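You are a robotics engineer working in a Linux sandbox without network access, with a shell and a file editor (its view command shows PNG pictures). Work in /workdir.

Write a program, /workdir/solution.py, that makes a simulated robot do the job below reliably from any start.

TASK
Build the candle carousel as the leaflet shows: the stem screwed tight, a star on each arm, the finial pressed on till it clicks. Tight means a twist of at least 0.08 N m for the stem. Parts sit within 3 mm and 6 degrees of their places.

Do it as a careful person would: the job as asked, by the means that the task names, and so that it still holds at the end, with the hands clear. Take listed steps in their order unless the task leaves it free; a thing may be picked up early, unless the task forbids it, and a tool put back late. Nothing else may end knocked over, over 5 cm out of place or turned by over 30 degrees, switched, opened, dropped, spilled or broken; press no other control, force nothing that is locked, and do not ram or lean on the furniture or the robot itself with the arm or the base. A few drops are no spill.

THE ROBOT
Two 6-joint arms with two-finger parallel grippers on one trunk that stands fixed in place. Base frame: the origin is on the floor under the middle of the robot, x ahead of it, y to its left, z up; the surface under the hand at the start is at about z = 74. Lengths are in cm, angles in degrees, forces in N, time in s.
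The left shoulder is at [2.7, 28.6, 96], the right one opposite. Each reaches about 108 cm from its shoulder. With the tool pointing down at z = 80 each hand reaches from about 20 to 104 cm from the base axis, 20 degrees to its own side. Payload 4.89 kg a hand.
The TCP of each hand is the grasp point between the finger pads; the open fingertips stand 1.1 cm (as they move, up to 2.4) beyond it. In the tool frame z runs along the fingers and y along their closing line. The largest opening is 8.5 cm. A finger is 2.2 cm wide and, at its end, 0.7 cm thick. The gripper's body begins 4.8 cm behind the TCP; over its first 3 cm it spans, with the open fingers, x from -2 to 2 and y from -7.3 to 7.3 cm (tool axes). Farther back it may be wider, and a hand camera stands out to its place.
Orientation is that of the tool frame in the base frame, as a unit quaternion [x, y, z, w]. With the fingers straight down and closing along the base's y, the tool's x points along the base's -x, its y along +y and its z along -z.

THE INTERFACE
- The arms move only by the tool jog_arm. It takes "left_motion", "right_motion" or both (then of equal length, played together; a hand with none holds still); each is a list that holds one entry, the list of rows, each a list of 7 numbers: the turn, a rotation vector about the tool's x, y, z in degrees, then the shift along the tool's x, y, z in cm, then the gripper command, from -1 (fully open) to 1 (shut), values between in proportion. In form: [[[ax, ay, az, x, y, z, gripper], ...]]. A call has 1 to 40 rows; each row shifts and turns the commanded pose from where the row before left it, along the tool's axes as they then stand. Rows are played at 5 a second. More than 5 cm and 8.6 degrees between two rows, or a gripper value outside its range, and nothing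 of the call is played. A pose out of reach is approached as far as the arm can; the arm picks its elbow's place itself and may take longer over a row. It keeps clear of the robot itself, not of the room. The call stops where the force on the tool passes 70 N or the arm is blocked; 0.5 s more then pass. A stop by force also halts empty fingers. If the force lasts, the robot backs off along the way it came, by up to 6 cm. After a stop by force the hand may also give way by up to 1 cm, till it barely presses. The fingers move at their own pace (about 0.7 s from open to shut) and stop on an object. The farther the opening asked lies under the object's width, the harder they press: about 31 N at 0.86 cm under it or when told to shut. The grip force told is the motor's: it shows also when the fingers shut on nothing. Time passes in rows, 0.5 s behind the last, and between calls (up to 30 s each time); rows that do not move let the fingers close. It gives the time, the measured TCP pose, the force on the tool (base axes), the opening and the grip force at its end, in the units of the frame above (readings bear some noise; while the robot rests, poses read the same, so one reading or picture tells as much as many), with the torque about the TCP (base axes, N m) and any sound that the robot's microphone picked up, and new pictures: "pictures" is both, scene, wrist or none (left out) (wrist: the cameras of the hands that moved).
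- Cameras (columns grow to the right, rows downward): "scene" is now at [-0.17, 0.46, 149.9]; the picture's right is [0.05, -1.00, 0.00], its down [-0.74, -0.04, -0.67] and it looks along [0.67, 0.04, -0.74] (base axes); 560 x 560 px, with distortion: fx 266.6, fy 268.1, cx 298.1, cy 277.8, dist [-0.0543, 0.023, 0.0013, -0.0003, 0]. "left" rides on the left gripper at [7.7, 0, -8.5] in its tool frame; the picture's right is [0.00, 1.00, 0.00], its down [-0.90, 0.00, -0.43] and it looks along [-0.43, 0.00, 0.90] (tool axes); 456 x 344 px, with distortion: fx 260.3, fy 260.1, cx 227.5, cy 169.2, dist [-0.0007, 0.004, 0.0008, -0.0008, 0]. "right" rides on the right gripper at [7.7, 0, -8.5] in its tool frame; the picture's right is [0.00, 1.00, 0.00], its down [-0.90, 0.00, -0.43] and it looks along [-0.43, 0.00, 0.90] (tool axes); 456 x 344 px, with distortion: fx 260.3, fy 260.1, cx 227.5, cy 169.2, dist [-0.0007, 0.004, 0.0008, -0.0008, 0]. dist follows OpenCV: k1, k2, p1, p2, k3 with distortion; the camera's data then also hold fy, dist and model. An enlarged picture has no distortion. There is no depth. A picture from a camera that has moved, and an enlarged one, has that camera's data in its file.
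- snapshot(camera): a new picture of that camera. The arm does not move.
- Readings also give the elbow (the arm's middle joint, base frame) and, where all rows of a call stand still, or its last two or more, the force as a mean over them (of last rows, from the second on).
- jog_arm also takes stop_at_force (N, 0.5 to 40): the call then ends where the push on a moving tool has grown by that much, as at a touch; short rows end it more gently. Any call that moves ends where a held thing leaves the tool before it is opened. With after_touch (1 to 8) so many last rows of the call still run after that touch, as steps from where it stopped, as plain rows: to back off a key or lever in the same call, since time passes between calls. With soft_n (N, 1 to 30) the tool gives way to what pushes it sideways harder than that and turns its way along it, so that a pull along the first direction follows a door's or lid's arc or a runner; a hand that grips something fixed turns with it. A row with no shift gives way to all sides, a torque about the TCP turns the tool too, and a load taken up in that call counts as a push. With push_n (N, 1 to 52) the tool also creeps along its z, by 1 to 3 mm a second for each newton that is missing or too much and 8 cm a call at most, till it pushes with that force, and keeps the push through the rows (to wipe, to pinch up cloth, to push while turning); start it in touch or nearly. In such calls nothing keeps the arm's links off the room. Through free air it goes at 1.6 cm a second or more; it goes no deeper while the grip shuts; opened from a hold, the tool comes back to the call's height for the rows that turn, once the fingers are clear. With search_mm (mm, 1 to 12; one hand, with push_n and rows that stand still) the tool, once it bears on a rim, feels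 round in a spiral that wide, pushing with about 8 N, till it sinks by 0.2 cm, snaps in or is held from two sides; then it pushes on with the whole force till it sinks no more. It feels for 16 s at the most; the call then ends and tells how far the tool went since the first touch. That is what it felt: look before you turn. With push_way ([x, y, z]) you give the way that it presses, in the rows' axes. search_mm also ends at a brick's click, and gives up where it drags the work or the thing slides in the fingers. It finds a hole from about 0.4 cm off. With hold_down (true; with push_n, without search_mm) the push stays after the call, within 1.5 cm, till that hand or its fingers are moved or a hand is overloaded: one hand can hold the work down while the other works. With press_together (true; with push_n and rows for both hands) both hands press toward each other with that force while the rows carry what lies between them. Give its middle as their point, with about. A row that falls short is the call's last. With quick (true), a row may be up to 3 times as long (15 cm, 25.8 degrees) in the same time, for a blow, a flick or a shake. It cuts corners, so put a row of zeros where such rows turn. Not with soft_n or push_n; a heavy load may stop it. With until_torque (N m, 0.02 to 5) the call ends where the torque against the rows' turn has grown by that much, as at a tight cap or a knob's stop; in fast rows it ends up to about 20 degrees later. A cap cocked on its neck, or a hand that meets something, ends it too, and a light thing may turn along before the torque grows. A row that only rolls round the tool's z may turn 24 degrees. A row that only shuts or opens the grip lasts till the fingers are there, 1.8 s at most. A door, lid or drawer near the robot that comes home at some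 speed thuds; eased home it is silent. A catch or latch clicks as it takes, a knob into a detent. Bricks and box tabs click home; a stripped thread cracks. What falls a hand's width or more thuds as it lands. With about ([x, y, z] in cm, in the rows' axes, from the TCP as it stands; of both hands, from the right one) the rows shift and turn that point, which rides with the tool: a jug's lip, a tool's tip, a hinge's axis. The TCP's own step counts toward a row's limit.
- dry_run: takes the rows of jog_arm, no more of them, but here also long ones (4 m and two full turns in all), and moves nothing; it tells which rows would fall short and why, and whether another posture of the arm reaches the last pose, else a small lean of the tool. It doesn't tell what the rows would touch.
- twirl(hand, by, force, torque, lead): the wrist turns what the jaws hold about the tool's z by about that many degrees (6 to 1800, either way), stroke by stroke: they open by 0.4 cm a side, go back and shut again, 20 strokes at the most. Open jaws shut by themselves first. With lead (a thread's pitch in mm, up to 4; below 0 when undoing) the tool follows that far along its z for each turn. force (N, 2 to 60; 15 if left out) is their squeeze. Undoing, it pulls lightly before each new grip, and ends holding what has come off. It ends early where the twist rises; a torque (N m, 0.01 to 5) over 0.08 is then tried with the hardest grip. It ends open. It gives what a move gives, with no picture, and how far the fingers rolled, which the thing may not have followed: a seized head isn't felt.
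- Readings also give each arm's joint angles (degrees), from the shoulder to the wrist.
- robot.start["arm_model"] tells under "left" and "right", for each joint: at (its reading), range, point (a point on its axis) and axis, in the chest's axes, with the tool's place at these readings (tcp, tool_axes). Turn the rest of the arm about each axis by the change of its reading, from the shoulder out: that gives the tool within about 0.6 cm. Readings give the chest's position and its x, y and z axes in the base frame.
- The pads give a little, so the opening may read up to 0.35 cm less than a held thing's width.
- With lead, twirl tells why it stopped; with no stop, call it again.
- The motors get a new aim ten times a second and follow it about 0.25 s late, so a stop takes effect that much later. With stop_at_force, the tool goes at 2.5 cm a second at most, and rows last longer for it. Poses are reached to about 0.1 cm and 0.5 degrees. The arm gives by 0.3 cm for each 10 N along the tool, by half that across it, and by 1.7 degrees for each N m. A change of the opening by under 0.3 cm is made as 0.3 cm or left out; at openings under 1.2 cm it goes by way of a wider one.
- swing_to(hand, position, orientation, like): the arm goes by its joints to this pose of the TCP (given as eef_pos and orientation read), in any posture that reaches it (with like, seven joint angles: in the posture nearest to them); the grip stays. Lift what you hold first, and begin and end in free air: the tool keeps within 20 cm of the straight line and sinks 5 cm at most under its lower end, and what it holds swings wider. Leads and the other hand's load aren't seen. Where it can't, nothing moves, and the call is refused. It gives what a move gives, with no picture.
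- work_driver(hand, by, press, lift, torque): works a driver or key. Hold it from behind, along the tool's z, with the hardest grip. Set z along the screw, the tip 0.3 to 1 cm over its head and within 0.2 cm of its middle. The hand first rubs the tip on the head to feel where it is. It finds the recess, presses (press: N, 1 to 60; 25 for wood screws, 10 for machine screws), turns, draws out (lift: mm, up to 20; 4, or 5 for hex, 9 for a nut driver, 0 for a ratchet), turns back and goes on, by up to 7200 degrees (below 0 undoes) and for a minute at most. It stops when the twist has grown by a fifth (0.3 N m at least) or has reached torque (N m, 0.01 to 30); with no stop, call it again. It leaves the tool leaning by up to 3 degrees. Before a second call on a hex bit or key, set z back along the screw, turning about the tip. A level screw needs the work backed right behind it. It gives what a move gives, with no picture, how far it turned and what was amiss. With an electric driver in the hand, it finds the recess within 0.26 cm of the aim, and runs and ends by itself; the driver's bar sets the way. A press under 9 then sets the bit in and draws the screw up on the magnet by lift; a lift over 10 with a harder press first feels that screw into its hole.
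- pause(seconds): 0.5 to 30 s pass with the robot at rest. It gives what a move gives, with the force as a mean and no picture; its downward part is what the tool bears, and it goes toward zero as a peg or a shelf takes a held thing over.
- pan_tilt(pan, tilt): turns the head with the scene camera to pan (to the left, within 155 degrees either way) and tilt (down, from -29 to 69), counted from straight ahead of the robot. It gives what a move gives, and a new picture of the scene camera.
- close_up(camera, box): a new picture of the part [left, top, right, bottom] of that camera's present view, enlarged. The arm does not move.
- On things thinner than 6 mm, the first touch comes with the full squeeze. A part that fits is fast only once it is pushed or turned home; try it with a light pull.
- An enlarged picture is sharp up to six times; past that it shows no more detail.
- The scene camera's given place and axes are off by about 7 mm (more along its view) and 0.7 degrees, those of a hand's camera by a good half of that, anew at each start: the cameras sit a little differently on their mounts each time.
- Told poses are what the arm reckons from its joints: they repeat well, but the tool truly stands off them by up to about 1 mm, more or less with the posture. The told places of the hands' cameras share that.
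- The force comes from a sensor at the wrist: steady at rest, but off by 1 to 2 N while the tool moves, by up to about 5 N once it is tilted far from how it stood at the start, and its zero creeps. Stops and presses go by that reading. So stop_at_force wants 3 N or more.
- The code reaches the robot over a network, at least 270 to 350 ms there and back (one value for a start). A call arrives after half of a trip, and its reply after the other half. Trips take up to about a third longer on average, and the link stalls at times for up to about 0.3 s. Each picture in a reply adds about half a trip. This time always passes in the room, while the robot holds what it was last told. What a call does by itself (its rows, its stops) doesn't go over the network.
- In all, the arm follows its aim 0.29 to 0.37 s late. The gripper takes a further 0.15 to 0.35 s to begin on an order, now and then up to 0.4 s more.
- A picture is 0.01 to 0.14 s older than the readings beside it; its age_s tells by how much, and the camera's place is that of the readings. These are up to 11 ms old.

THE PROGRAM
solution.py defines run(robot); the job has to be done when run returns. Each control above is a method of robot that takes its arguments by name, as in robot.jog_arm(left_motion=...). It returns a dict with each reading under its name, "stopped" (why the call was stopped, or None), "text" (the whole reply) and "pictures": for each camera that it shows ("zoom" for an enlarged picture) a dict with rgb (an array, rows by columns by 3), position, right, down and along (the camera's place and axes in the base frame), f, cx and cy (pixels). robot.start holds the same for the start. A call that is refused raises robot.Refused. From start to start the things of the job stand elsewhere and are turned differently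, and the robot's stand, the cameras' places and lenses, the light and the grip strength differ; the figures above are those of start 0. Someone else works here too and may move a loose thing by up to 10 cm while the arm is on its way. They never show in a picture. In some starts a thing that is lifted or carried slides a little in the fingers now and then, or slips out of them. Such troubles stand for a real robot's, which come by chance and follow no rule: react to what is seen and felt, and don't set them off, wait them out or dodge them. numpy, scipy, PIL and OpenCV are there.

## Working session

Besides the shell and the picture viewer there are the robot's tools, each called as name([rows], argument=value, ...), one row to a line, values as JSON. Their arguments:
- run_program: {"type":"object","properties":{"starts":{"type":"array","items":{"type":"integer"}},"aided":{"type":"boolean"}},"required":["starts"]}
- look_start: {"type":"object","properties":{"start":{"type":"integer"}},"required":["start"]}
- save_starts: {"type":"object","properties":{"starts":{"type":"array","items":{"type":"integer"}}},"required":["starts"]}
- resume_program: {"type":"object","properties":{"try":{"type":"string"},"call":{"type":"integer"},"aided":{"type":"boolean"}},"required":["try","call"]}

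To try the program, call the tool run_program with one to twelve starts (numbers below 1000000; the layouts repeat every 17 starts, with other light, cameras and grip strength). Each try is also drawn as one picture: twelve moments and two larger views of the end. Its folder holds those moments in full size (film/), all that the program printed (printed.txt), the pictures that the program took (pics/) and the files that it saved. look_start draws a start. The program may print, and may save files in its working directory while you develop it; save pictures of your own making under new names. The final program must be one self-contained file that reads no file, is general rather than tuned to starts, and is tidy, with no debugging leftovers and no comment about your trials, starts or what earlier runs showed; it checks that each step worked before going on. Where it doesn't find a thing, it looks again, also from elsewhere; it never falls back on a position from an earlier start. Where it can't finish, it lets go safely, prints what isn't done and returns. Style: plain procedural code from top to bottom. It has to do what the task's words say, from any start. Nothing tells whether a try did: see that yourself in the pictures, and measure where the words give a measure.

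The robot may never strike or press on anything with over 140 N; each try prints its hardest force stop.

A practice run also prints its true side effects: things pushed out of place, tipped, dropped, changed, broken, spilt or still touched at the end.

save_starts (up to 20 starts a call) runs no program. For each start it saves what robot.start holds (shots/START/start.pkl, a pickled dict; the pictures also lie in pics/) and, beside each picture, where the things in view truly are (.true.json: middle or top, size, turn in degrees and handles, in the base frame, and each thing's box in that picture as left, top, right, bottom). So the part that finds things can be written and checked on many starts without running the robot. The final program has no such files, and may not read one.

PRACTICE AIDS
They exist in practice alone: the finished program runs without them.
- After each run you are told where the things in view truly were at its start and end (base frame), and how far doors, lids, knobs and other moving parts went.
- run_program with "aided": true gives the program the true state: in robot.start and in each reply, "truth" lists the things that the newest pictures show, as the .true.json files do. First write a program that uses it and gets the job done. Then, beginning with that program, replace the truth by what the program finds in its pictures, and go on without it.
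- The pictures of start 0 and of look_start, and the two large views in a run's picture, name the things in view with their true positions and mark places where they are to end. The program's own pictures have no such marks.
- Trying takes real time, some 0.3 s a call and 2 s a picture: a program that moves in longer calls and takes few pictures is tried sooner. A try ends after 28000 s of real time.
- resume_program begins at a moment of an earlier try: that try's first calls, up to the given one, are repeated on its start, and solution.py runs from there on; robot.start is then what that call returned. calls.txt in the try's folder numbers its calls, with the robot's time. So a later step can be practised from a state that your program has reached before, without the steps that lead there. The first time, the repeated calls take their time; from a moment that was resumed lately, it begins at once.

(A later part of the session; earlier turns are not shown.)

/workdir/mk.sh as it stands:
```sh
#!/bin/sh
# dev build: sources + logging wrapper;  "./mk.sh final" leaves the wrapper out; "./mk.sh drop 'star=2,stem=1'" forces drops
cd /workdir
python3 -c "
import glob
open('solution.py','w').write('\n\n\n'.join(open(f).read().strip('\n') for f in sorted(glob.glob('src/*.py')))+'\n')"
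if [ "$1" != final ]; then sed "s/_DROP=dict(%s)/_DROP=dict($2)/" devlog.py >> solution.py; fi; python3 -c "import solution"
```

```bash
cd /workdir && cat src/60_look.py src/65_stray.py
```

```text
# ---------------------------------------------------------------- looking with the hand cameras

LOOKS_ALONG = np.array([-0.43, 0.0, 0.903])
NOMINAL_MOUNT = frame((7.7, 0, -8.5), np.column_stack([(0, 1, 0), (-0.903, 0, -0.43), LOOKS_ALONG]))
SEEN, PLAINLY_SEEN = 0.35, 0.48


def finger_boxes(gap):
    """Boxes in the tool frame that enclose the fingers."""
    tip, half = fingertip(gap), gap / 2
    finger = [((-1.1, half + 0.04, tip - 3.8), (1.12, half + 0.7, tip + 0.02)),
              ((-0.9, half + 0.6, tip - 4.0), (0.9, half + 1.7, tip - 0.8)),
              ((-2.0, half + 0.04, -12.0), (2.0, half + 3.2, tip - 3.8))]
    return [np.multiply(box, [1, side, 1]) for box in finger for side in (-1, 1)]


def close_up(hand, camera, points, margin):
    """An enlarged view of some points, with a margin round them, from a hand's camera at this pose."""
    wide = STATE["robot"].start["pictures"][hand]
    size = np.array(wide["rgb"].shape[1::-1])
    pixels = project({"camera": camera, "f": wide["f"], "middle": np.array([wide["cx"], wide["cy"]])}, points)
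    pad = margin * wide["f"] / norm(np.mean(points, axis=0) - camera[:3, 3])
    low, high = np.clip(pixels.min(axis=0) - pad, 0, size), np.clip(pixels.max(axis=0) + pad, 0, size)
    half = size / 2 * max(1 / 6, *((high - low) / size))
    middle = np.clip((low + high) / 2, half, size - half)
    box = [float(edge) for edge in np.round([*(middle - half), *(middle + half)], 1)]
    return make_view(call("close_up", camera=hand, box=box)["pictures"]["zoom"], camera)


def calibrate(hand):
    """Find how a camera really sits on its hand, from where it sees the open finger pads."""
    pads = [pad_shape(opening(hand), side) for side in (-1, 1)]
    wide = make_view(call("snapshot", camera=hand)["pictures"][hand], NOMINAL_MOUNT)
    slack = [1, 1, 1, 0.5, 0.5, 0.5]
    guesses = [frame(depth * LOOKS_ALONG) for depth in spread(1.5, 0.15)]
    rough, _ = match(join(*pads), wide, guesses, 1.6, slack, np.eye(4), tries=6)
    pairs = [(pad, close_up(hand, NOMINAL_MOUNT, carry(rough, pad["points"]), 0.3)) for pad in pads]
    fits = [refine(pairs, frame(rough[:3, 3] + depth * LOOKS_ALONG), np.eye(4), slack) for depth in spread(0.12, 0.06)]
    scores = [min(support(pad, fit, view) for pad, view in pairs) for fit in fits]
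    STATE["mount"][hand] = inv(fits[np.argmax(scores)]) @ NOMINAL_MOUNT
    return max(scores) > 0.45


def look(hand, points, margin):
    """An enlarged view of some points that knows what the fingers hide."""
    view = close_up(hand, tool(hand) @ STATE["mount"][hand], points, margin)
    view["boxes"] = [(tool(hand), finger_boxes(opening(hand)))]
    return view


def viewpoint(hand, place, distance, swing=0, also=()):
    """A pose in reach and in free air from which the hand's camera looks at a place."""
    drums = obstacles(also=also)
    for farther, aside, back, lean in product((0, 12), spread(40, 20), range(0, 12, 3), (10, 20, 30, 40)):
        axes = tool_axes(bearing_to(hand, place) + swing + aside, lean)
        pose = frame(place - axes @ (NOMINAL_MOUNT[:3, 3] + (distance + farther + back) * LOOKS_ALONG), axes)
        if in_reach(hand, pose) and clearance(pose, body(hand, pose), drums) > 1.5:
            return pose
    raise Setback(f"the {hand} hand cannot get a view of the place")


def face(hand, place, distance=17):
    """Bring a hand's camera to bear on a place, unless the hand is over it already."""
    if is_steep(tool(hand)) or flat_distance(tool(hand)[:3, 3], place) > 6:
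        travel(hand, viewpoint(hand, place, distance))


def overlook(hand):
    view = make_view(call("snapshot", camera=hand)["pictures"][hand], tool(hand) @ STATE["mount"][hand])
    return {**view, "colours": colours(view), "charts": {}}


def survey(views):
    """Spot the things on the table in the views of both hands."""
    built, allowed = [kind for kind, _ in STATE["built"]], table_top(views)
    STATE["loose"] = []
    for kind, count, yaws in (("stand", 1, range(90, 270, 4)), ("base", 1, [0]), ("tea light", 3, [0]),
                              ("fan", 1, [0]), ("stem", 1, [0]), ("crown", 1, range(0, 120, 6)), ("finial", 1, [0])):
        for _ in range(count - built.count(kind)):
            pose = spot(views, patterns()[kind], yaws, allowed)
            if pose is None:
                break
            found = [(kind, pose)] if kind != "stand" else board(pose, 22) + [
                (name, pose @ frame((0, y, 0))) for name in ("post", "star") for y in (7, 0, -7)]
            for name, place in found:
                STATE["loose"].append((name, shifted(place, PARTS[name]["rest"] * UP)))
                paint_out(views, extent(*STATE["loose"][-1]))
            for name, place in carousel() if kind == "base" else ():
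                paint_out(views, extent(name, place) + pose[:3, 3] - STATE["base"][:3, 3])
    ends = [pose[:3, 3] for kind, pose in STATE["loose"] if kind in ("stem", "fan")]
    if len(ends) == 2 and abs(flat_distance(*ends) - 22) < 2:
        STATE["peg board"] = board(upright([*np.mean(ends, axis=0)[:2], TABLE], azimuth(ends[1] - ends[0]) + 90), 27)


def overview():
    """Park both hands and take their views of the table."""
    for hand in HANDS:
        park(hand)
    return [overlook(hand) for hand in HANDS]


def begin_step():
    """Survey the table, and keep the views to tell later what has changed."""
    STATE.update({"views before": overview(), "taken": [], "mishaps": [], "left at": None})
    survey(STATE["views before"])


def sightings(hand, kind):
    """Where things of a kind have been spotted. When these are used up, look again, also from elsewhere."""
    for lookout in [None] + lookouts(hand):
        if lookout is not None:
            travel(hand, lookout, OPEN)
            survey([overlook(either) for either in HANDS])
        yield from [pose for name, pose in STATE["loose"] if name == kind]


def forget(pose):
    STATE["loose"] = [thing for thing in STATE["loose"] if thing[1] is not pose]


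def screens(hand, kind, pose):
    """The solids that may hide a part: those of the carousel and of the hand's load, but not its own."""
    things = carousel()
    if STATE["held"][hand]:
        things.append((STATE["held"][hand][0], tool(hand) @ STATE["held"][hand][1]))
    things = [thing for thing in things if thing[0] != kind or norm(thing[1][:3, 3] - pose[:3, 3]) > 1.5]
    return [(place, PARTS[name]["shape"]["solids"] + PARTS[name].get("shade", [])) for name, place in things]


def look_at(hand, kind, pose, margin):
    """An enlarged view of a part that knows what hides it."""
    return {**look(hand, extent(kind, pose), margin), "screens": screens(hand, kind, pose)}


def slack_of(kind, pose, tilt):
    """How far a measured part may be off the guess, in upright axes."""
    if is_lying(pose):
        return [2, 2, 0.15, tilt, tilt, 5]
    return [2, 2, 0.15, tilt, tilt, 5 if PARTS[kind]["period"] else 0]


def sight(hand, kind, guess, reach, spin=0.0, tilt=0.3, least=SEEN):
    """Measure a part that is within reach of a guess, spun and tilted by up to so much; None if it isn't there."""
    yaws = spread(spin if is_lying(guess) else min(spin, PARTS[kind]["period"] / 2), 4)
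    view = look_at(hand, kind, guess, reach + (1.0 if kind == "star" else 0.4))
    away = heading(azimuth(guess[:3, 3] - view["camera"][:3, 3]))
    guesses = [moved(guess @ frame(axes=turn([0, tip, 0])), frame(guess[:3, 3]), [*step * away, 0, 0, yaw])
               for yaw in yaws for step in spread(reach, 0.6) for tip in spread(tilt if kind == "star" else 0, 2)]
    pose, score = match(PARTS[kind]["shape"], view, guesses, reach, slack_of(kind, guess, tilt))
    return pose if score > least else None


def measure_load(hand):
    """Measure how the part lies in the fingers now, since it may have slid; returns its pose."""
    kind, held = STATE["held"][hand]
    part, pose = PARTS[kind], tool(hand) @ held
    view = look_at(hand, kind, pose, 0.9)
    if len(outline(part["shape"], pose, view)[0]) < 90:
        # The carousel hides most of it, so the last measure stands.
        return pose
    view["searched"] = askew = kind == "stem" and is_steep(inv(held))
    about = upright(carry(inv(held), (fingertip(part["width"]) - 1) * UP) * UP, azimuth(held[1, :3]) - 90)
    swing, tip = (6, 32) if askew else (0, 20)
    turns = product(spread(swing, 2), spread(tip, 4), spread(12 if part["period"] else 0, 4))
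    guesses = [moved(pose, pose @ about, [0, 0, -drop, *angles]) for angles in turns for drop in (0, 0.4)]
    slack = np.array([1, 0.05, 1, 2 if askew else 1, 10, 4 if part["period"] else 0])
    fit = match(part["shape"], view, guesses, 0.9, slack, about)
    if kind in ("stem", "star", "finial"):
        # One camera tells the distance of a slim part poorly, so that is kept unless another fits clearly better.
        ray = carry(inv(pose @ about), view["camera"][:3, 3])
        slack[2 if abs(ray[2]) > 1.4 * abs(ray[0]) else 0] = 0.003
        kept = match(part["shape"], view, guesses, 0.9, slack, about)
        fit = fit if fit[1] > kept[1] + 0.1 else kept
    if fit[1] < SEEN:
        raise Setback(f"the {kind} can't be made out in the fingers")
    STATE["held"][hand] = (kind, inv(tool(hand)) @ fit[0])
    return fit[0]


def seat_of(kind):
    """Where a part that has been put on sits, in the frame of the base; None before that."""
    return next((seat for name, seat in STATE["built"] if name == kind), None)


def note_seat(kind, seat):
    """Note where a part on the base sits now; the stars go round with the crown."""
    change, riders = seat @ inv(seat_of(kind)), ("crown", "star") if kind == "crown" else (kind,)
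    STATE["built"] = [(name, change @ old if name in riders else old) for name, old in STATE["built"]]


def measure_base(hand):
    """Measure the base again, together with the stem once that is tight; tells whether it is still there."""
    pose = sight(hand, "base", STATE["base"], 0.6, spin=4, tilt=0.1)
    if pose is None:
        return False
    STATE["base"] = pose
    if STATE["tight"]:
        stem = pose @ seat_of("stem")
        stem = refine([(PARTS["stem"]["shape"], look_at(hand, "stem", stem, 0.6))], stem, stem,
                      [0.02, 0.02, 0.02, 0.2, 0.2, 0], reaches=(3, 2, 1.2, 1.2))
        STATE["base"] = stem @ inv(seat_of("stem"))
    return True


def measure_crown(hand):
    """Measure the crown on the stem, where it spins and rocks freely; tells whether it is still there."""
    pose = sight(hand, "crown", STATE["base"] @ seat_of("crown"), 0.5, spin=60, tilt=3)
    if pose is not None:
        note_seat("crown", inv(STATE["base"]) @ pose)
    return pose is not None


def find_base(hand):
    """Find the base, wherever it has been moved to."""
    yaw = 0 if STATE["base"] is None else yaw_of(STATE["base"])
    for guess in sightings(hand, "base"):
        forget(guess)
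        STATE["base"] = upright(guess[:3, 3], yaw)
        travel(hand, viewpoint(hand, guess[:3, 3], 24))
        pose = sight(hand, "base", STATE["base"], 1.8, spin=60, tilt=0.1)
        if pose is not None:
            STATE["base"] = pose
            return
    raise Setback("the base was not found")


# ---------------------------------------------------------------- finding parts that got away


def table_room(also_free=False):
    """For each cell how far the bare table reached all round it at the start of the step."""
    free = bare_table(STATE["views before"]) | also_free
    return CELL * cv2.distanceTransform(free.astype(np.uint8), cv2.DIST_L2, 5)


def changed_places(views):
    """The places where these views differ from those at the start of the step, the plainest first."""
    total, near = np.zeros(CHART.shape[:2], np.float32), np.ones((3, 3), np.uint8)
    cells = np.dstack([CHART, np.full(total.shape, TABLE + 0.8)])
    explained = [(kind, pose) for kind, pose in STATE["taken"] + carousel() if kind != "base" and not is_lying(pose)]
    for before, now in zip(STATE["views before"], views):
        old, new = (np.log(sample(cv2.GaussianBlur(view["rgb"], (0, 0), 1.0), project(view, cells)) + 8)
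                    for view in (before, now))
        old, new = (colour - 0.6 * colour.mean(axis=2, keepdims=True) for colour in (old, new))
        change = norm(np.maximum(0, np.maximum(new - cv2.dilate(old, near), cv2.erode(old, near) - new)), axis=2)
        unexplained = np.pad(np.ones(np.subtract(now["rgb"].shape[:2], 8), np.float32), 4)
        for kind, pose in explained:
            blank(unexplained, project(now, extent(kind, pose)))
        total = np.maximum(total, change * sample(unexplained, project(now, cells)))
    total, places = cv2.GaussianBlur(np.clip(total - 0.04, 0, 0.3), (0, 0), 2.5) * (cells[..., 0] < 103), []
    while len(places) < 5 and total.max() > 0.01:
        place = cells[np.unravel_index(np.argmax(total), total.shape)]
        total[norm(cells - place, axis=2) < 4.5] = 0
        places.append(place)
    return places


def resting_poses(kind, place):
    """Poses in which a part may rest on the table with its middle over a place."""
    shape, period, poses = PARTS[kind]["shape"], PARTS[kind]["period"], []
    for tip in PARTS[kind]["lies"]:
        yaws = range(0, 360, 10 if period else 5) if tip else [0]
        for yaw, roll in product(yaws, range(0, period or 1, 30 if tip else 8)):
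            axes = turn([0, 0, yaw]) @ turn([0, tip, 0]) @ turn([0, 0, roll])
            lowest = (shape["points"] @ axes[2]).min()
            poses.append(frame([*(place - axes @ shape["middle"])[:2], TABLE - lowest], axes))
    return poses


def recognise(shape, view, poses, reach):
    """The best fit of a shape that lies about as in one of many poses, and its support."""
    ray = carry(poses[0], shape["middle"]) - view["camera"][:3, 3]
    ray /= norm(ray)
    searched, turns = {**view, "searched": True}, np.vstack([np.zeros(3), np.eye(3), -np.eye(3)])
    depths = np.linspace(-2.4, 0.9, np.clip(1200 // len(poses), 3, 10))
    guesses, likely = [shifted(pose, depth * ray) for pose in poses for depth in depths], []
    for angle, slide in ((12, reach), (8, 1.0), (5, 1.0), (3, 1.0)):
        slides = sorted(((*best_slide(shape, guess, searched, slide), guess) for guess in guesses), key=first)
        poses = [shifted(guess, shift) for _, shift, guess in slides[-2 * angle:]]
        guesses = [moved(pose, frame(carry(pose, shape["middle"])), [*depth * angle * ray, *angle * axis])
                   for pose in poses for axis in turns for depth in (0, -0.08, 0.08)]
        likely += poses
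    fits = [match(shape, either, likely[::-1], reach / 2, [2, 2, 2, 6, 6, 5], tries=12)[0]
            for either in (view, searched)]
    pose = max(fits, key=lambda fit: support(shape, fit, view) + 3 * support(shape, fit, searched))
    return pose, support(shape, pose, view)


def search_place(hand, kind, place):
    """Look at a place from two sides for a part that lies there anyhow; returns its pose or None."""
    shape, reach = PARTS[kind]["shape"], 5.0 if kind in ("stem", "crown", "fan") else 3.0
    travel(hand, viewpoint(hand, place, 14 + 2 * reach), OPEN)
    poses = resting_poses(kind, place)
    view = {**look(hand, np.vstack([extent(kind, pose) for pose in poses]), reach),
            "screens": screens(hand, kind, poses[0])}
    pose, score = recognise(shape, view, poses, reach)
    if score < SEEN or any(name == kind and norm((inv(other) @ pose)[:3, 3]) < 1.5 for name, other in carousel()):
        return None
    views, fits = [], [pose]
    for swing in (-35, 35):
        also = [(kind, fits[-1])]
        travel(hand, viewpoint(hand, middle_of(kind, fits[-1]), 12 + reach, swing, also), also=also)
        views.append(look_at(hand, kind, fits[-1], reach / 2))
        fits.append(recognise(shape, views[-1], fits[-1:], reach / 2)[0])
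    for view in views:
        fits.append(match(shape, view, fits[-1:], 1.0, [1, 1, 1, 4, 4, 5])[0])
    pose = triangulate(shape, views, fits[-2:])
    together = min(support(shape, pose, view) for view in views)
    apart = min(support(shape, fit, view) for fit, view in zip(fits[-2:], views))
    return pose if together > SEEN or apart > PLAINLY_SEEN else None


def hands_for(kind, place):
    """The hands that can work at a place, first the one that is better placed for a part there."""
    hands = sorted(HANDS, key=lambda hand: -SIDE[hand] * place[1] - 16 * (hand == PARTS[kind]["hand"]))
    return [hand for hand in hands if SIDE[hand] * place[1] > -20]


def retrieve(kind, goal):
    """Look for a part that has got away: on its seat, where it was taken, and wherever the table has changed."""
    views = overview()
    last, places, guesses = STATE["left at"], changed_places(views), [goal]
    survey(views)
    STATE["loose"] = [thing for thing in STATE["loose"] if thing[0] != kind or kind in ("tea light", "star")]
    if last is not None:
        places.append(np.array([*last[:2, 3], TABLE + 0.8]))
        guesses += [pose for _, pose in STATE["taken"][-1:] if not is_lying(pose)]
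        guesses = [guess for guess in guesses if flat_distance(guess[:3, 3], last[:3, 3]) < 6]
    for guess in guesses:
        hand = hands_for(kind, guess[:3, 3])[0]
        swing = wrap(yaw_of(guess) + 180 - bearing_to(hand, guess[:3, 3])) if kind == "star" else 0
        travel(hand, viewpoint(hand, middle_of(kind, guess), 17, np.clip(swing, -120, 120)))
        pose = sight(hand, kind, guess, 1.0, spin=180, tilt=4, least=PLAINLY_SEEN)
        if pose is not None:
            return pose
    for place in places:
        with suppress(Setback):
            pose = search_place(hands_for(kind, place)[0], kind, place)
            if pose is not None:
                return pose
    return None
```

```bash
cd /workdir && cat src/70_handle.py
```

```text
# ---------------------------------------------------------------- taking and placing parts

# How much wider than a part the fingers open for it.
SPARE = 1.5

# How far aside of, below and above its seat a part may seem to be when it is in it.
LEEWAY = {"tea light": (0.5, 0.3, 0.42), "star": (0.45, 0.6, 0.45), "finial": (0.45, 0.3, 0.6)}


def grip_pose(width, low, yaw, lean, beyond=None):
    """The tool's pose when it grips the z axis of a frame, with the pads' lowest corner at the height low.

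    The pads are centred on that axis, or end at the distance beyond past it."""
    sine, cosine = abs(np.sin(np.radians(lean))), np.cos(np.radians(lean))
    ahead = 1.2 * sine * cosine if beyond is None else beyond - 0.6 + 0.6 * sine - 0.5 * cosine
    tip = np.sign(lean) * ahead * heading(yaw) + (low + 0.6 - 0.6 * cosine + 0.7 * sine) * UP
    axes = tool_axes(yaw, lean)
    return frame(tip - fingertip(width) * axes[:, 2], axes)


def grasps(kind, pose, leans):
    """The grips on a part in its own frame, each with a cost. One that lies is taken from its top's side."""
    width, low = PARTS[kind]["width"], PARTS[kind]["low"]
    if not is_lying(pose):
        yaws = range(160, 201, 10) if kind == "star" else range(0, 360, 15)
        return [(rank / 4, grip_pose(width, low, yaw, lean)) for rank, lean in enumerate(leans) for yaw in yaws]
    downward, levels = azimuth(-pose[2, :3]), (6.0, 7.0, 8.0) if kind == "stem" else (low,)
    depths = (0.8, 0.7, 0.6, 0.5) if kind == "star" else (0.8, 0.65, 0.5, 0.35)
    return [(abs(lean - 55) / 20 + 3 * (0.8 - beyond) + (level - levels[0]) / 2,
             grip_pose(width, level, downward + 90 - 90 * side, side * lean, beyond))
            for level, lean, side, beyond in product(levels, range(25, 81, 5), (1, -1), depths)]


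def surroundings(kind, pose):
    """The obstacles round a part, and last the level that it rests on."""
    drums = obstacles(middle_of(kind, pose))
    if is_lying(pose):
        drums[-1, 3] = max(TABLE, extent(kind, pose)[:, 2].min() - 0.05)
    return drums


def strain(hand, grip, width, rise, drums):
    """How awkward a tool pose is; infinite if the hand has no room there, or no reach to rise from it."""
    if not (in_reach(hand, grip) and in_reach(hand, shifted(grip, rise * UP))):
        return np.inf
    opened, shut = hand_body(width + SPARE), hand_body(width)
    if clearance(grip, np.vstack([opened, shut]), drums) < 0.07 or clearance(grip, arm_body(hand, grip), drums) < 1:
        return np.inf
    room = clearance(grip, opened, drums[drums[:, 3] > carry(grip, (0, 0, fingertip(width + SPARE)))[2]])
    misses = sum(norm((grip - missed)[:3] * [4, 4, 4, 1]) < 3 for missed in STATE["missed grips"])
    return abs(attitude(hand, grip)[3]) / 90 + 2 * max(0, 1.5 - room) + 8 * max(0, 0.5 - room) + 2 * misses


def part_strain(hand, kind, grip, drums):
    return strain(hand, grip, PARTS[kind]["width"], max(headroom(kind), PARTS[kind]["entry"]) + 3.5, drums)


def turn_off(kind, pose, goal):
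    """By how much a part is turned away from how it should face."""
    return wrap(yaw_of(pose) - yaw_of(goal), PARTS[kind].get("pitch", 360)) if PARTS[kind]["period"] else 0.0


def seatings(kind, goal):
    """The poses in which a part can be put on at its goal. If need be, a star goes on facing sideways."""
    return [spun(goal, yaw) for yaw in (spread(105, 15) if kind == "star" else range(0, 360, PARTS[kind]["pitch"]))]


def easiest(hand, kind, places, grasp):
    """The least strain of a grip at any of these turns of one place, and that turn's index."""
    drums, offs = obstacles(places[0][:3, 3]), [abs(turn_off(kind, place, places[0])) for place in places]
    return min((part_strain(hand, kind, place @ grasp, drums) + (5 + off / 90 if off > 1 else 0), index)
               for index, (place, off) in enumerate(zip(places, offs)))


def choose_grasp(hand, kind, pose, places=(), leans=(15, 20, 10, 25, 5, 30, 0, 35)):
    """The grip that suits a part both where it is and at one of the places where it is to go, or None."""
    drums, best = surroundings(kind, pose), (np.inf, None)
    options = [(cost + part_strain(hand, kind, pose @ grasp, drums), grasp)
               for cost, grasp in grasps(kind, pose, leans)]
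    for cost, grasp in sorted(options, key=first):
        if cost < best[0]:
            best = min(best, (cost + (easiest(hand, kind, places, grasp)[0] if places else 0), grasp), key=first)
    return best[1]


def choose_hand(kind, pose, goal):
    """The hand that can take a part to its goal, and its grip; None for both if neither can."""
    for hand in hands_for(kind, middle_of(kind, pose)):
        grasp = choose_grasp(hand, kind, pose, seatings(kind, goal))
        if grasp is not None:
            return hand, grasp
    return None, None


def find(kind):
    """Go over a part that waits to be used and measure it; returns its pose or None."""
    for guess in sightings(PARTS[kind]["hand"], kind):
        for hand in hands_for(kind, middle_of(kind, guess)):
            grasp = choose_grasp(hand, kind, guess)
            if grasp is not None:
                travel(hand, shifted(guess @ grasp, (headroom(kind) + 3.5) * UP), PARTS[kind]["width"] + SPARE)
                pose = sight(hand, kind, guess, 1.4, spin=60 if kind == "fan" else 16)
                forget(guess)
                if pose is None and STATE["mishaps"] and kind != "star":
                    pose = search_place(hand, kind, middle_of(kind, guess))
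                if pose is not None:
                    return pose
                break
    return None


def locate(kind, goal):
    """The pose of the next part of a kind. One that has just got away goes first."""
    pose = None if STATE["left at"] is None else retrieve(kind, goal)
    if pose is None:
        pose = find(kind)
    if pose is None and STATE["left at"] is None:
        pose = retrieve(kind, goal)
    if pose is None:
        raise Setback(f"the {kind} was not found")
    return pose


def take_hold(hand, kind, pose, grasp, width=None):
    """Bring the fingers round a part, see that it is still there, and close them on it."""
    width, STATE["left at"] = width or PARTS[kind]["width"], pose
    if grasp is None:
        raise Setback(f"no grip on the {kind} is in reach")
    travel(hand, shifted(pose @ grasp, headroom(kind) * UP), width + SPARE, also=[(kind, pose)])
    seen = sight(hand, kind, pose, 0.6, spin=4) if move(hand, pose @ grasp, 0.5, stop_at_force=5) else None
    if seen is not None:
        if is_lying(pose):
            seen[2, 3] = max(seen[2, 3], pose[2, 3] - 0.05)
        home_in(hand, seen @ grasp, (0, 0, fingertip(width)), 0.08)
        held = inv(tool(hand)) @ seen
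        set_fingers(hand, 0)
        if max(width - 0.45, 0.1) < opening(hand) < width + 0.3:
            STATE["held"][hand], STATE["gripped"][hand] = (kind, held), opening(hand)
            return
        set_fingers(hand, width + SPARE)
    STATE["missed grips"].append(pose @ grasp)
    lift(hand, headroom(kind) + 2)
    raise Setback(f"the {kind} was not where the fingers came down")


def span_grips(kind, pose, floor):
    """The grips from above across the spans of a lying part: their cost, the tool's pose and the width."""
    for point, yaw, width, drawback in SPANS[kind]:
        span = upright(carry(pose, point), azimuth(pose[:3, 2]) + yaw)
        depths = [depth for depth in (span[2, 3] - floor - 0.2, 0.55, 0.4) if depth > 0.3]
        for depth, flip, lean, aside in product(depths, (0, 180), spread(45, 15), spread(0.5, 0.5)):
            yield (drawback + abs(lean) / 45 + abs(aside) + 4 * max(0.7 - depth, 0),
                   span @ frame((aside, 0, 0)) @ grip_pose(width, -depth, flip, lean), width)


def strap_grips(pose):
    """Likewise the grips with the corners of the pads on the strap of a star that lies face up."""
    leans = (15, -15, 25, -25, 35, -35, 45, -45)
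    for along, roll, depth, flip, lean in product((-0.85, -1.1), spread(15, 15), (0.4, 0.3), (0, 180), leans):
        strap = pose @ frame((0.92, 0, along), turn([0, 0, roll]) @ turn([0, 90, 0]))
        yield (6 + abs(roll) / 30 + abs(abs(lean) - 35) / 30 - 5 * depth,
               strap @ grip_pose(0.28, -depth, flip, lean), 0.28)


def any_grip(hand, kind, pose):
    """The easiest grip from above on a lying part, and the width that it spans."""
    drums = surroundings(kind, pose)
    grips = [*span_grips(kind, pose, drums[-1, 3]), *(strap_grips(pose) if kind == "star" and pose[2, 0] > 0.5 else ())]
    options = [(cost + strain(hand, grip, width, 5, drums), inv(pose) @ grip, width) for cost, grip, width in grips]
    return min([(np.inf, None, None)] + options, key=first)[1:]


def lay_out(kind, pose, goal):
    """If it can be done, lay a part down in a free place, turned so that it can be taken; returns its pose."""
    middle, drums, free = middle_of(kind, pose), obstacles(), CHART[::5, ::5][table_room()[::5, ::5] > 5]
    balls, drop = np.pad(PARTS[kind]["shape"]["points"], ((0, 0), (0, 1))), TABLE - extent(kind, pose)[:, 2].min()
    for hand in hands_for(kind, middle):
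        grasp, width = any_grip(hand, kind, pose)
        places = [] if grasp is None else sorted(free, key=lambda place: flat_distance(place, (70, 22 * SIDE[hand])))
        for place, yaw in product(places[:60], spread(180, 45)):
            there = moved(pose, frame(middle), [*(place - middle[:2]), drop, 0, 0, yaw])
            if (clearance(there, balls, drums[:-1]) > 3 and in_reach(hand, there @ grasp)
                    and choose_grasp(hand, kind, there, seatings(kind, goal)) is not None):
                STATE["taken"].append((kind, pose))
                take_hold(hand, kind, pose, grasp, width)
                travel(hand, shifted(there @ grasp, 1.6 * UP))
                let_go(hand, set_down=True)
                return search_place(hand, kind, middle_of(kind, there))
    return pose


def pick_up(kind, pose, goal):
    """Take a part with a hand and a grip that suit its goal, and draw it off what it rests on."""
    hand, grasp = choose_hand(kind, pose, goal)
    if hand is None and kind in SPANS and is_lying(pose):
        pose = lay_out(kind, pose, goal)
        if pose is None:
            raise Setback(f"the {kind} did not stay where it was laid")
        hand, grasp = choose_hand(kind, pose, goal)
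    if hand is None:
        # Others of its kind go first then, which makes room.
        STATE["left at"] = None
        STATE["loose"].append((kind, pose))
        raise Setback(f"no grip on the {kind} is in reach")
    STATE["taken"].append((kind, pose))
    take_hold(hand, kind, pose, grasp)
    height = extent(kind, pose)[:, 2].min() - TABLE
    lift(hand, 1.7 if height < 0.6 else 2.6 if height < 6 else PARTS[kind]["entry"] + 1, 0.6)
    if kind == "star" and not is_lying(pose):
        move(hand, shifted(tool(hand), 3 * pose[:3, 0]), 1.5)


def put_back(hand):
    """Set the held part down where it was taken."""
    grip = STATE["taken"][-1][1] @ inv(STATE["held"][hand][1])
    travel(hand, shifted(grip, 3 * UP))
    let_go(hand, set_down=True)
    STATE["missed grips"].append(grip)


def is_seated(kind, pose, goal):
    """Whether a part is at its goal, leaving its turn about the upright aside."""
    aside, below, above = LEEWAY.get(kind, (0.3, 0.3, 0.3))
    return (flat_distance(pose[:3, 3], goal[:3, 3]) < aside and -below < pose[2, 3] - goal[2, 3] < above
            and tilt_of(pose) < (7 if kind == "star" else 5.5))


def turn_back(hand, place, off):
    """Undo a turn of the held part about the upright through a place, as far as the wrist can, and let go."""
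    poses = []
    for angle in np.linspace(0, off, 3 + int(abs(off) / 3))[1:] if abs(off) > 1.5 else ():
        turned = moved(tool(hand), frame(place), [0, 0, 0, 0, 0, -angle])
        if abs(attitude(hand, turned)[3]) > 170:
            break
        poses.append(turned)
    follow(hand, poses)
    let_go(hand)


def leave_facing(hand, goal):
    """Turn the held part on its pin till it faces as its goal does, and let go."""
    kind, held = STATE["held"][hand]
    pose = tool(hand) @ held
    turn_back(hand, pose[:3, 3], turn_off(kind, pose, goal))


def measure_seat(hand, over):
    """From about over a seat, measure what the held part is to go onto; tells whether that is still there."""
    kind, poses = STATE["held"][hand][0], [over]
    if kind == "star":
        poses = [shifted(over @ frame((0, side, 0)), 1.5 * UP) for side in (-4.5, 4.5, -3, 3)]
    poses = [pose for pose in poses if in_reach(hand, pose) and not is_steep(pose)]
    if poses:
        travel(hand, min(poses[:2], key=lambda pose: norm(pose[:3, 3] - tool(hand)[:3, 3])))
    else:
        travel(hand, viewpoint(hand, carry(STATE["base"], (11.6 if kind == "star" else 3) * UP), 20))
    return measure_crown(hand) if kind == "star" else measure_base(hand)


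def slide_on(hand, goal):
    """Lower the held part, a little harder if it binds on the way; tells whether that ended at a touch."""
    kind, held = STATE["held"][hand]
    entry, beyond = PARTS[kind]["entry"], 0.7 if kind == "star" else 0.4
    touched = lower(hand, [(0.8, 0.13), (entry - 0.7, 0.35), (min(entry - 0.4, 0.3) + beyond, 0.1)])
    for force in (6, 9):
        height = (tool(hand) @ held)[2, 3] - goal[2, 3]
        if 0.25 < height < entry - 0.7:
            touched = lower(hand, [(height - 0.3, 0.25), (0.3 + beyond, 0.1)], force)
    return touched


def put_on(hand, seat):
    """Put the held part on its seat and let go. If it catches, try a little to each side."""
    kind = STATE["held"][hand][0]
    entry = PARTS[kind]["entry"]
    for nudge in ((0, 0), (-0.1, 0), (0.1, 0), (0, 0.1), (0, -0.1), (0, 0), (-0.24, 0), (0.24, 0)):
        grasp = inv(STATE["held"][hand][1])
        cost, index = easiest(hand, kind, seatings(kind, seat()), grasp)
        if cost == np.inf:
            put_back(hand)
            raise Setback(f"the seat of the {kind} is out of reach with this grip")
        if not measure_seat(hand, shifted(seatings(kind, seat())[index], (entry + 3.5) * UP) @ grasp):
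            find_base(hand)
            continue
        goal = seatings(kind, seat())[index]
        if is_steep(goal @ grasp):
            travel(hand, shifted(goal, (entry + 5) * UP) @ grasp)
        measure_load(hand)
        held = STATE["held"][hand][1]
        start = shifted(goal @ inv(held), [0, 0, entry + 0.4])
        start = shifted(start, turn([0, 0, azimuth(start[:3, 1]) + 90]) @ [*nudge, 0])
        if kind == "star" or is_steep(start):
            move(hand, shifted(start, 3.5 * UP), 1.5)
        if move(hand, start, 0.5, stop_at_force=5):
            home_in(hand, start, held[:3, 3], 0.03)
            touched = slide_on(hand, goal)
            pose = measure_load(hand)
            if touched and is_seated(kind, pose, goal) and pose[2, 3] < goal[2, 3] + 0.42:
                leave_facing(hand, goal)
                return
        lift(hand, entry + 2, 1.0)
    raise Setback(f"the {kind} would not go on")


def true_up(hand, kind, seat):
    """See that a part sits on its seat and turn it there if it faces wrong; returns its pose."""
    facing = STATE["left at"] if kind == "star" else seat()
    for attempt in range(6):
        face(hand, middle_of(kind, seat()))
        if kind == "star":
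            measure_crown(hand)
        goal = seat()
        pose = sight(hand, kind, upright(goal[:3, 3], yaw_of(facing)), 0.6, spin=24 if kind == "star" else 60, tilt=4)
        if pose is None or not is_seated(kind, pose, goal):
            raise Setback(f"the {kind} does not sit in its place")
        off = turn_off(kind, pose, goal)
        if abs(off) < 3 or attempt > 2 and abs(off) < 5:
            return pose
        places = [spun(pose, -share * off) for share in (1, 0.7, 0.4, 0.1)]
        take_hold(hand, kind, pose, choose_grasp(hand, kind, pose, places))
        measure_load(hand)
        leave_facing(hand, goal)
        facing = STATE["left at"]
    raise Setback(f"the {kind} would not stay turned as it should")
```

```bash
cd /workdir && cat src/80_job.py; cat devlog.py
```

```text
# ---------------------------------------------------------------- the steps of the leaflet

WORK_SPOT = np.array([71.0, -2.0])


def with_retries(step, *arguments):
    """Do a step; after a setback do it again."""
    for attempt in range(6):
        try:
            return step(*arguments)
        except Setback as trouble:
            print(f"Setback: {trouble}.")
            STATE["mishaps"] += [tool(hand)[:3, 3] for hand in HANDS]
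            if attempt == 5:
                raise


def free_spot():
    """The place nearest to the work spot to which the base can be slid in a straight line."""
    start = STATE["base"][:2, 3]
    room = table_room(also_free=norm(CHART - start, axis=2) < 9.0)
    places = CHART[room > 8.3]
    for place in places[np.argsort(norm(places - WORK_SPOT, axis=1))]:
        cells = np.round((np.linspace(start, place, 30) - CHART[0, 0]) / CELL).astype(int)
        if room[cells[:, 0], cells[:, 1]].min() > 8.0:
            return place
    return start


def bring_base():
    """Slide the base, by its stud, to where both hands can work on it from above."""
    hand = "right"
    begin_step()
    find_base(hand)
    start = STATE["base"]
    goal = upright([*free_spot(), start[2, 3]], yaw_of(start))
    if flat_distance(start[:3, 3], goal[:3, 3]) < 3:
        return
    take_hold(hand, "base", start, choose_grasp(hand, "base", start, [goal], leans=(20, 15, 25, 30, 35)))
    raised = shifted(tool(hand), 0.55 * UP)
    over = shifted(raised, goal[:3, 3] - start[:3, 3])
    follow(hand, way(hand, tool(hand), raised, 0.2) + way(hand, raised, over, 1.2)
           + way(hand, over, shifted(over, -0.55 * UP), 0.2))
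    let_go(hand)
    STATE["base"] = upright([*STATE["left at"][:2, 3], start[2, 3]], yaw_of(start))
    pose = sight(hand, "base", STATE["base"], 1.0, spin=60, tilt=0.1)
    if pose is None or flat_distance(pose[:3, 3], goal[:3, 3]) > 3:
        raise Setback("the base did not come along")
    STATE["base"] = pose


def install(kind, seat):
    """Fetch a part, put it on and see that it sits; seat() tells where that is by the latest measure."""
    if not any(STATE["held"].values()):
        STATE["left at"] = pose = locate(kind, seat())
        if not is_seated(kind, pose, seat()):
            pick_up(kind, pose, seat())
    hand = STATE["at work"]
    if STATE["held"][hand]:
        put_on(hand, seat)
    pose = true_up(hand, kind, seat)
    STATE["built"].append((kind, inv(STATE["base"]) @ (pose if PARTS[kind]["period"] else seat())))
    STATE["left at"] = None


def pin_seat(number):
    """The seat of a star, under the tip of a pin of the crown as that stands now."""
    pin = seat_of("crown") @ PINS[number]
    return STATE["base"] @ upright([*carry(pin, 1.2 * UP)[:2], 11.92], yaw_of(pin))


def crown_seat():
    return STATE["base"] @ upright(11.6 * UP, 60)


def fan_seat():
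    return STATE["base"] @ upright(13.4 * UP, yaw_of(seat_of("crown")))


def screw_stem():
    hand = "left"
    face(hand, carry(STATE["base"], 6 * UP), 22)
    if not measure_base(hand):
        find_base(hand)
    stem = STATE["base"] @ seat_of("stem")
    take_hold(hand, "stem", stem, choose_grasp(hand, "stem", stem, leans=[0]))
    for _ in range(4):
        reason = call("twirl", hand=hand, by=1440, force=15, torque=0.15, lead=1.0)["stopped"]
        if reason:
            break
    let_go(hand)
    if not reason or "torque asked for" not in reason:
        raise Setback("the stem did not tighten")
    note_seat("stem", frame(1.6 * UP))
    measure_base(hand)
    true_up(hand, "stem", lambda: STATE["base"] @ seat_of("stem"))
    STATE["tight"] = True


def crown_turn(hand):
    """Look at the crown; returns by how much it has spun from its place."""
    travel(hand, viewpoint(hand, crown_seat()[:3, 3], 17))
    if not measure_base(hand):
        find_base(hand)
    if not measure_crown(hand):
        raise Setback("the crown is not on the stem")
    return turn_off("crown", STATE["base"] @ seat_of("crown"), crown_seat())


def true_crown():
    """If the crown has spun, turn it back by the nearest star."""
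    hand = "right"
    for _ in range(4):
        off = crown_turn(hand)
        if abs(off) < 3:
            return
        star = min((pose for kind, pose in carousel() if kind == "star"), key=lambda pose: pose[0, 3])
        take_hold(hand, "star", star, choose_grasp(hand, "star", star))
        turn_back(hand, STATE["base"][:3, 3], off)
    raise Setback("the crown would not stay turned as it should")


def refit(kind, seat):
    """See to the oldest part of a kind on the carousel anew, wherever it may be now."""
    del STATE["built"][[name for name, _ in STATE["built"]].index(kind)]
    STATE["left at"] = seat()
    with_retries(install, kind, seat)


def go_over():
    """If something went wrong near the carousel during this step, put right what may have been knocked."""
    nearest = min((flat_distance(place, STATE["base"][:3, 3]) for place in STATE["mishaps"]), default=np.inf)
    if seat_of("crown") is None and nearest < 23:
        for cup in CUPS:
            refit("tea light", lambda: STATE["base"] @ cup)
    elif nearest < 12:
        with_retries(crown_turn, "right")
        for number in range(3):
            refit("star", lambda: pin_seat(number))
        with_retries(true_crown)
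        if seat_of("fan") is not None:
            refit("fan", fan_seat)


def press_finial():
    """Press the finial home with the shut fingertips."""
    hand = "right"
    for force in (22, 28, 34):
        face(hand, carry(STATE["base"], 12 * UP), 20)
        if not measure_base(hand):
            find_base(hand)
        tip = carry(STATE["base"] @ seat_of("finial"), 2.6 * UP)
        axes = tool_axes(bearing_to(hand, tip), 0)
        over = frame(tip + axes @ (0, 0.35, -fingertip(0) - 0.6), axes)
        travel(hand, shifted(over, 2 * UP), 0)
        home_in(hand, over, (0, 0, fingertip(0)), 0.08)
        lower(hand, [(0.5, 0.15), (0.5 + 0.04 * force, 0.08)], force)
        clicked = "snap" in STATE["reading"]["text"]
        lift(hand, 4)
        if clicked:
            return
    raise Setback("the finial did not click")


def ready_camera(hand):
    for lookout in lookouts(hand):
        travel(hand, lookout, OPEN)
        if calibrate(hand):
            return
    raise Setback(f"the {hand} camera can't make out its own fingers")


def get_ready():
    for hand in HANDS:
        with_retries(ready_camera, hand)
        park(hand)


def place_base():
    with_retries(bring_base)


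def place_tea_lights():
    begin_step()
    for cup in CUPS:
        with_retries(install, "tea light", lambda: STATE["base"] @ cup)
    go_over()
    if flat_distance(STATE["base"][:3, 3], WORK_SPOT) > 4:
        place_base()


def place_stem():
    begin_step()
    with_retries(install, "stem", lambda: STATE["base"] @ frame(1.9 * UP))
    with_retries(screw_stem)
    go_over()


def place_crown():
    begin_step()
    with_retries(install, "crown", crown_seat)


def hang_stars():
    begin_step()
    for number in range(3):
        with_retries(install, "star", lambda: pin_seat(number))
    go_over()
    with_retries(true_crown)


def place_fan():
    begin_step()
    with_retries(install, "fan", fan_seat)
    go_over()


def place_finial():
    begin_step()
    with_retries(install, "finial", lambda: STATE["base"] @ frame(16.0 * UP))
    with_retries(press_finial)
    go_over()


def clear_hands():
    """Put back what the hands hold and take them out of the way."""
    for hand in HANDS:
        try:
            if STATE["held"][hand] and STATE["taken"]:
                put_back(hand)
            if STATE["held"][hand]:
                let_go(hand, set_down=True)
            park(hand)
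        except Setback as trouble:
            print(f"The {hand} hand stays where it is: {trouble}.")


def run(robot):
    STATE.clear()
    STATE.update({
        "robot": robot,
        "reading": robot.start,                 # the latest readings
        "mount": {},                            # each camera's pose in its tool frame
        "asked": dict.fromkeys(HANDS, OPEN),    # the opening that each hand was told
        "held": dict.fromkeys(HANDS),           # each hand's load: its kind and its pose in the tool frame
        "gripped": {},                          # each hand's opening when it took that load
        "at work": None,                        # the hand that is not parked
        "loose": [],                            # kinds and poses of the things that wait on the table
        "peg board": [],                        # the board on which stem, crown and fan wait
        "base": None,                           # the pose of the base
        "built": [],                            # kinds and poses of the parts on the base, in its frame
        "tight": False,                         # whether the stem has been screwed tight
        "missed grips": [],                     # tool poses at which a grip did not work out
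        "views before": [],                     # the views of the table at the start of this step
        "taken": [],                            # kinds and poses of the parts reached for in this step
        "mishaps": [],                          # where the hands were at the setbacks of this step
        "left at": None,                        # where the part in work was last known to be
    })
    steps = [("getting ready", get_ready), ("the base", place_base), ("the tea lights", place_tea_lights),
             ("the stem", place_stem), ("the crown", place_crown), ("the stars", hang_stars),
             ("the fan", place_fan), ("the finial", place_finial)]
    try:
        while steps:
            steps[0][1]()
            steps.pop(0)
        print("The carousel is built.")
    except Setback:
        print("Not done:", ", ".join(name for name, _ in steps))
    clear_hands()


# ======== development wrapper
import pickle as _pk, time as _tm, traceback as _tb, sys as _sys
_REC=dict(calls=[],fits=[]); _LOG=[]
def _say(*a):
    _LOG.append(f"[{len(_REC['calls'])}|{STATE['reading'].get('time')}] "+' '.join(str(x) for x in a))
def _f(v,n=2): return '('+' '.join(f'{x:.{n}f}' for x in np.ravel(v))+')'
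def _p(T): return 'None' if T is None else f"{_f(T[:3,3])} yaw {yaw_of(T):.1f} tilt {tilt_of(T):.1f}"
_call=call
def call(control,**a):
    r=_call(control,**a)
    _REC['calls'].append((control,a,r))
    ex=[l[:200] for l in r['text'].split('\n') if not l.startswith(('left_','right_','chest','head','time','left joints','right joints','taken','stopped in row'))]
    if control in('twirl','pause') or (control=='jog_arm' and (r['stopped'] or ex)):
        h=a.get('hand') or ('left' if 'left_motion' in a else 'right')
        _say('   ',control,h[0],_f(r[h+'_eef_pos']),'F',_f(r[h+'_wrist_force'],1),'gap',r[h+'_finger_gap'],(r['stopped'] or '')[:90],ex or '')
    return r
_match=match
def match(shape,view,guesses,reach,slack,about=None,tries=3):
    t=_tm.time(); pose,score=_match(shape,view,guesses,reach,slack,about,tries)
    kind=next((k for k,p in PARTS.items() if p['shape'] is shape),'pads')
    _REC['fits'].append(dict(call=len(_REC['calls']),kind=kind,camera=view['camera'],boxes=view['boxes'],screens=view['screens'],guess=guesses[0],pose=pose,score=score,by=_sys._getframe(1).f_code.co_name))
    d=inv(guesses[0])@pose
    _say('  ',_sys._getframe(1).f_code.co_name,kind,f'{score:.2f}',_p(pose),'d',_f(pose[:3,3]-guesses[0][:3,3]),_f(turn_vector(d[:3,:3]),1),f'{_tm.time()-t:.1f}s')
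    return pose,score
def _wrap(name,show):
    f0=globals()[name]
    def f(*a,**k):
        r=f0(*a,**k); _say(name,show(r,*a,**k)); return r
    globals()[name]=f
_wrap('survey',lambda r,v:' '.join(f"{k[:3]}{_f(p[:2,3],1)}" for k,p in STATE['loose'] if k not in('post','board')))
_wrap('changed_places',lambda r,v:' '.join(_f(p[:2],1) for p in r))
_wrap('search_place',lambda r,h,k,p:_p(r)+' '+h)
_wrap('calibrate',lambda r,h:f"{h} {r} {_f((inv(NOMINAL_MOUNT)@STATE['mount'][h])[:3,3])}")
_wrap('choose_grasp',lambda r,h,k,p,*a,**kw:f"{k} none" if r is None else f"{k} att {_f(attitude(h,p@r),0)} lean {np.degrees(np.arcsin(-r[2,0])):.0f}")
_wrap('any_grip',lambda r,h,k,p:'none' if r[0] is None else f"{k} att {_f(attitude(h,p@r[0]),0)} w {r[1]:.1f} at {_f(r[0][:3,3])}")
_wrap('crown_turn',lambda r,h:f'{r:.1f}')
_wrap('refit',lambda r,k,s:k)
_wrap('lay_out',lambda r,*a:_p(r))
_wrap('choose_hand',lambda r,*a:r[0])
_wrap('home_in',lambda r,h,g,pt,w:f"miss {_f(carry(g,pt)-carry(tool(h),pt),3)}")
_wrap('is_seated',lambda r,k,p,g:f"{k} {r} d {_f(p[:3,3]-g[:3,3])} tilt {tilt_of(p):.1f} dyaw {wrap(yaw_of(p)-yaw_of(g)):.1f}")
_wrap('set_fingers',lambda r,h,g:f"{g:.1f} -> {opening(h)} F{_f(STATE['reading'][h+'_wrist_force'],1)}")
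_DROP=dict(%s); _RNG=None; _ARM=[False]
_hold=take_hold
def take_hold(hand,kind,pose,grasp,width=None):
    _hold(hand,kind,pose,grasp,width)
    ok=_sys._getframe(1).f_code.co_name=='pick_up' and not is_lying(pose) and abs(pose[2,3]-TABLE-PARTS[kind]['rest'])<0.4 and _DROP.get(kind,0)>0 and _RNG.random()<(_DROP.get('p',0.5) if kind in('star','tea light') else 1)
    _ARM[0]=ok and ('move' if _RNG.random()<_DROP.get('lift',0) else 'travel')
_play=play
def play(hand,poses,**o):
    if _sys._getframe(1).f_code.co_name=='make_way': _say('MAKE WAY',hand)
    return _play(hand,poses,**o)
_follow=follow
def follow(hand,poses,**o):
    if _ARM[0] and STATE['held'][hand] and _sys._getframe(1).f_code.co_name==_ARM[0]:
        how=_ARM[0]; _ARM[0]=False; kind=STATE['held'][hand][0]; _DROP[kind]-=1
        k=int(_RNG.integers(1,max(2,len(poses)-3)))
        if how=='move': k=int(_RNG.integers(1,len(poses)+1)); poses=poses+poses[-1:]*3
        else: k=int(_RNG.integers(_DROP.get("from",1),max(1+_DROP.get("from",1),int(len(poses)*0.65))))
        if how!='move' and 'to' in _DROP: k=int(_RNG.integers(1,_DROP['to']+1))
        if _RNG.random()<_DROP.get('near',0): k=max(1,len(poses)-int(_RNG.integers(1,9)))
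        w=STATE['gripped'][hand]; k0=k
        if k>20: _follow(hand,poses[:k-10]); poses=poses[k-10:]; k=10
        P=poses[:k+3]
        steps=[inv(a)@b for a,b in zip([tool(hand)]+P,P+P[-1:]*4)]
        rows=[[*map(float,turn_vector(s[:3,:3])),*map(float,s[:3,3]),1.0 if i<k-1 or i>k+3 else 1-2*(w+0.5)/OPEN] for i,s in enumerate(steps)]
        call('jog_arm',**{hand+'_motion':[rows]}); set_fingers(hand,0); _say('FORCED DROP',kind,how,k0,_p(tool(hand)))
        check_grip(hand); return False
    return _follow(hand,poses,**o)
_print=print
_retries=with_retries
def with_retries(step,*a):
    try: return _retries(step,*a)
    except Setback:
        if not _DROP or _DROP.get('quit') or not a or a[0] not in('tea light','star','fan') or any(STATE['held'].values()): raise
        STATE['left at']=None; print('GAVE UP',a[0])
def print(*a): _say('PRINT',*a); (not _DROP or 'slipped' not in a[0]) and _print(f"t={STATE['reading'].get('time')}",*a)
_run=run
def run(robot):
    global _RNG
    if _DROP.get('quit'): _N[0]=0
    t=_tm.time(); _REC['start']=robot.start; _RNG=np.random.default_rng(int(abs(robot.start['left_eef_pos'][0]*robot.start['right_eef_pos'][1])*100)+int(_tm.time())//600)
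    try: _run(robot)
    except Exception: _say(_tb.format_exc()); _print(_tb.format_exc()[-500:])
    _print(f'real {_tm.time()-t:.0f}s')
    if not hasattr(type(robot),'offline'):
        open('log.txt','w').write('\n'.join(_LOG)+'\n'); _pk.dump(_REC,open('rec.pkl','wb'))
if _DROP.get('quit'):
    _ret=retrieve; _N=[0]
    def retrieve(k,g):
        r=_ret(k,g); _N[0]+=r is None
        if _N[0]>=2: raise KeyError('not found twice')
        return r
if _DROP.get('stop'):
    def _halt(): raise Setback('halt')
    globals()[_DROP['stop']]=_halt
```

```bash
cd /workdir && ./mk.sh && tail -n 3 solution.py && grep -n "_DROP=dict" solution.py && cp -r src src_030
```

```text
if _DROP.get('stop'):
    def _halt(): raise Setback('halt')
    globals()[_DROP['stop']]=_halt
1841:_DROP=dict(); _RNG=None; _ARM=[False]
```

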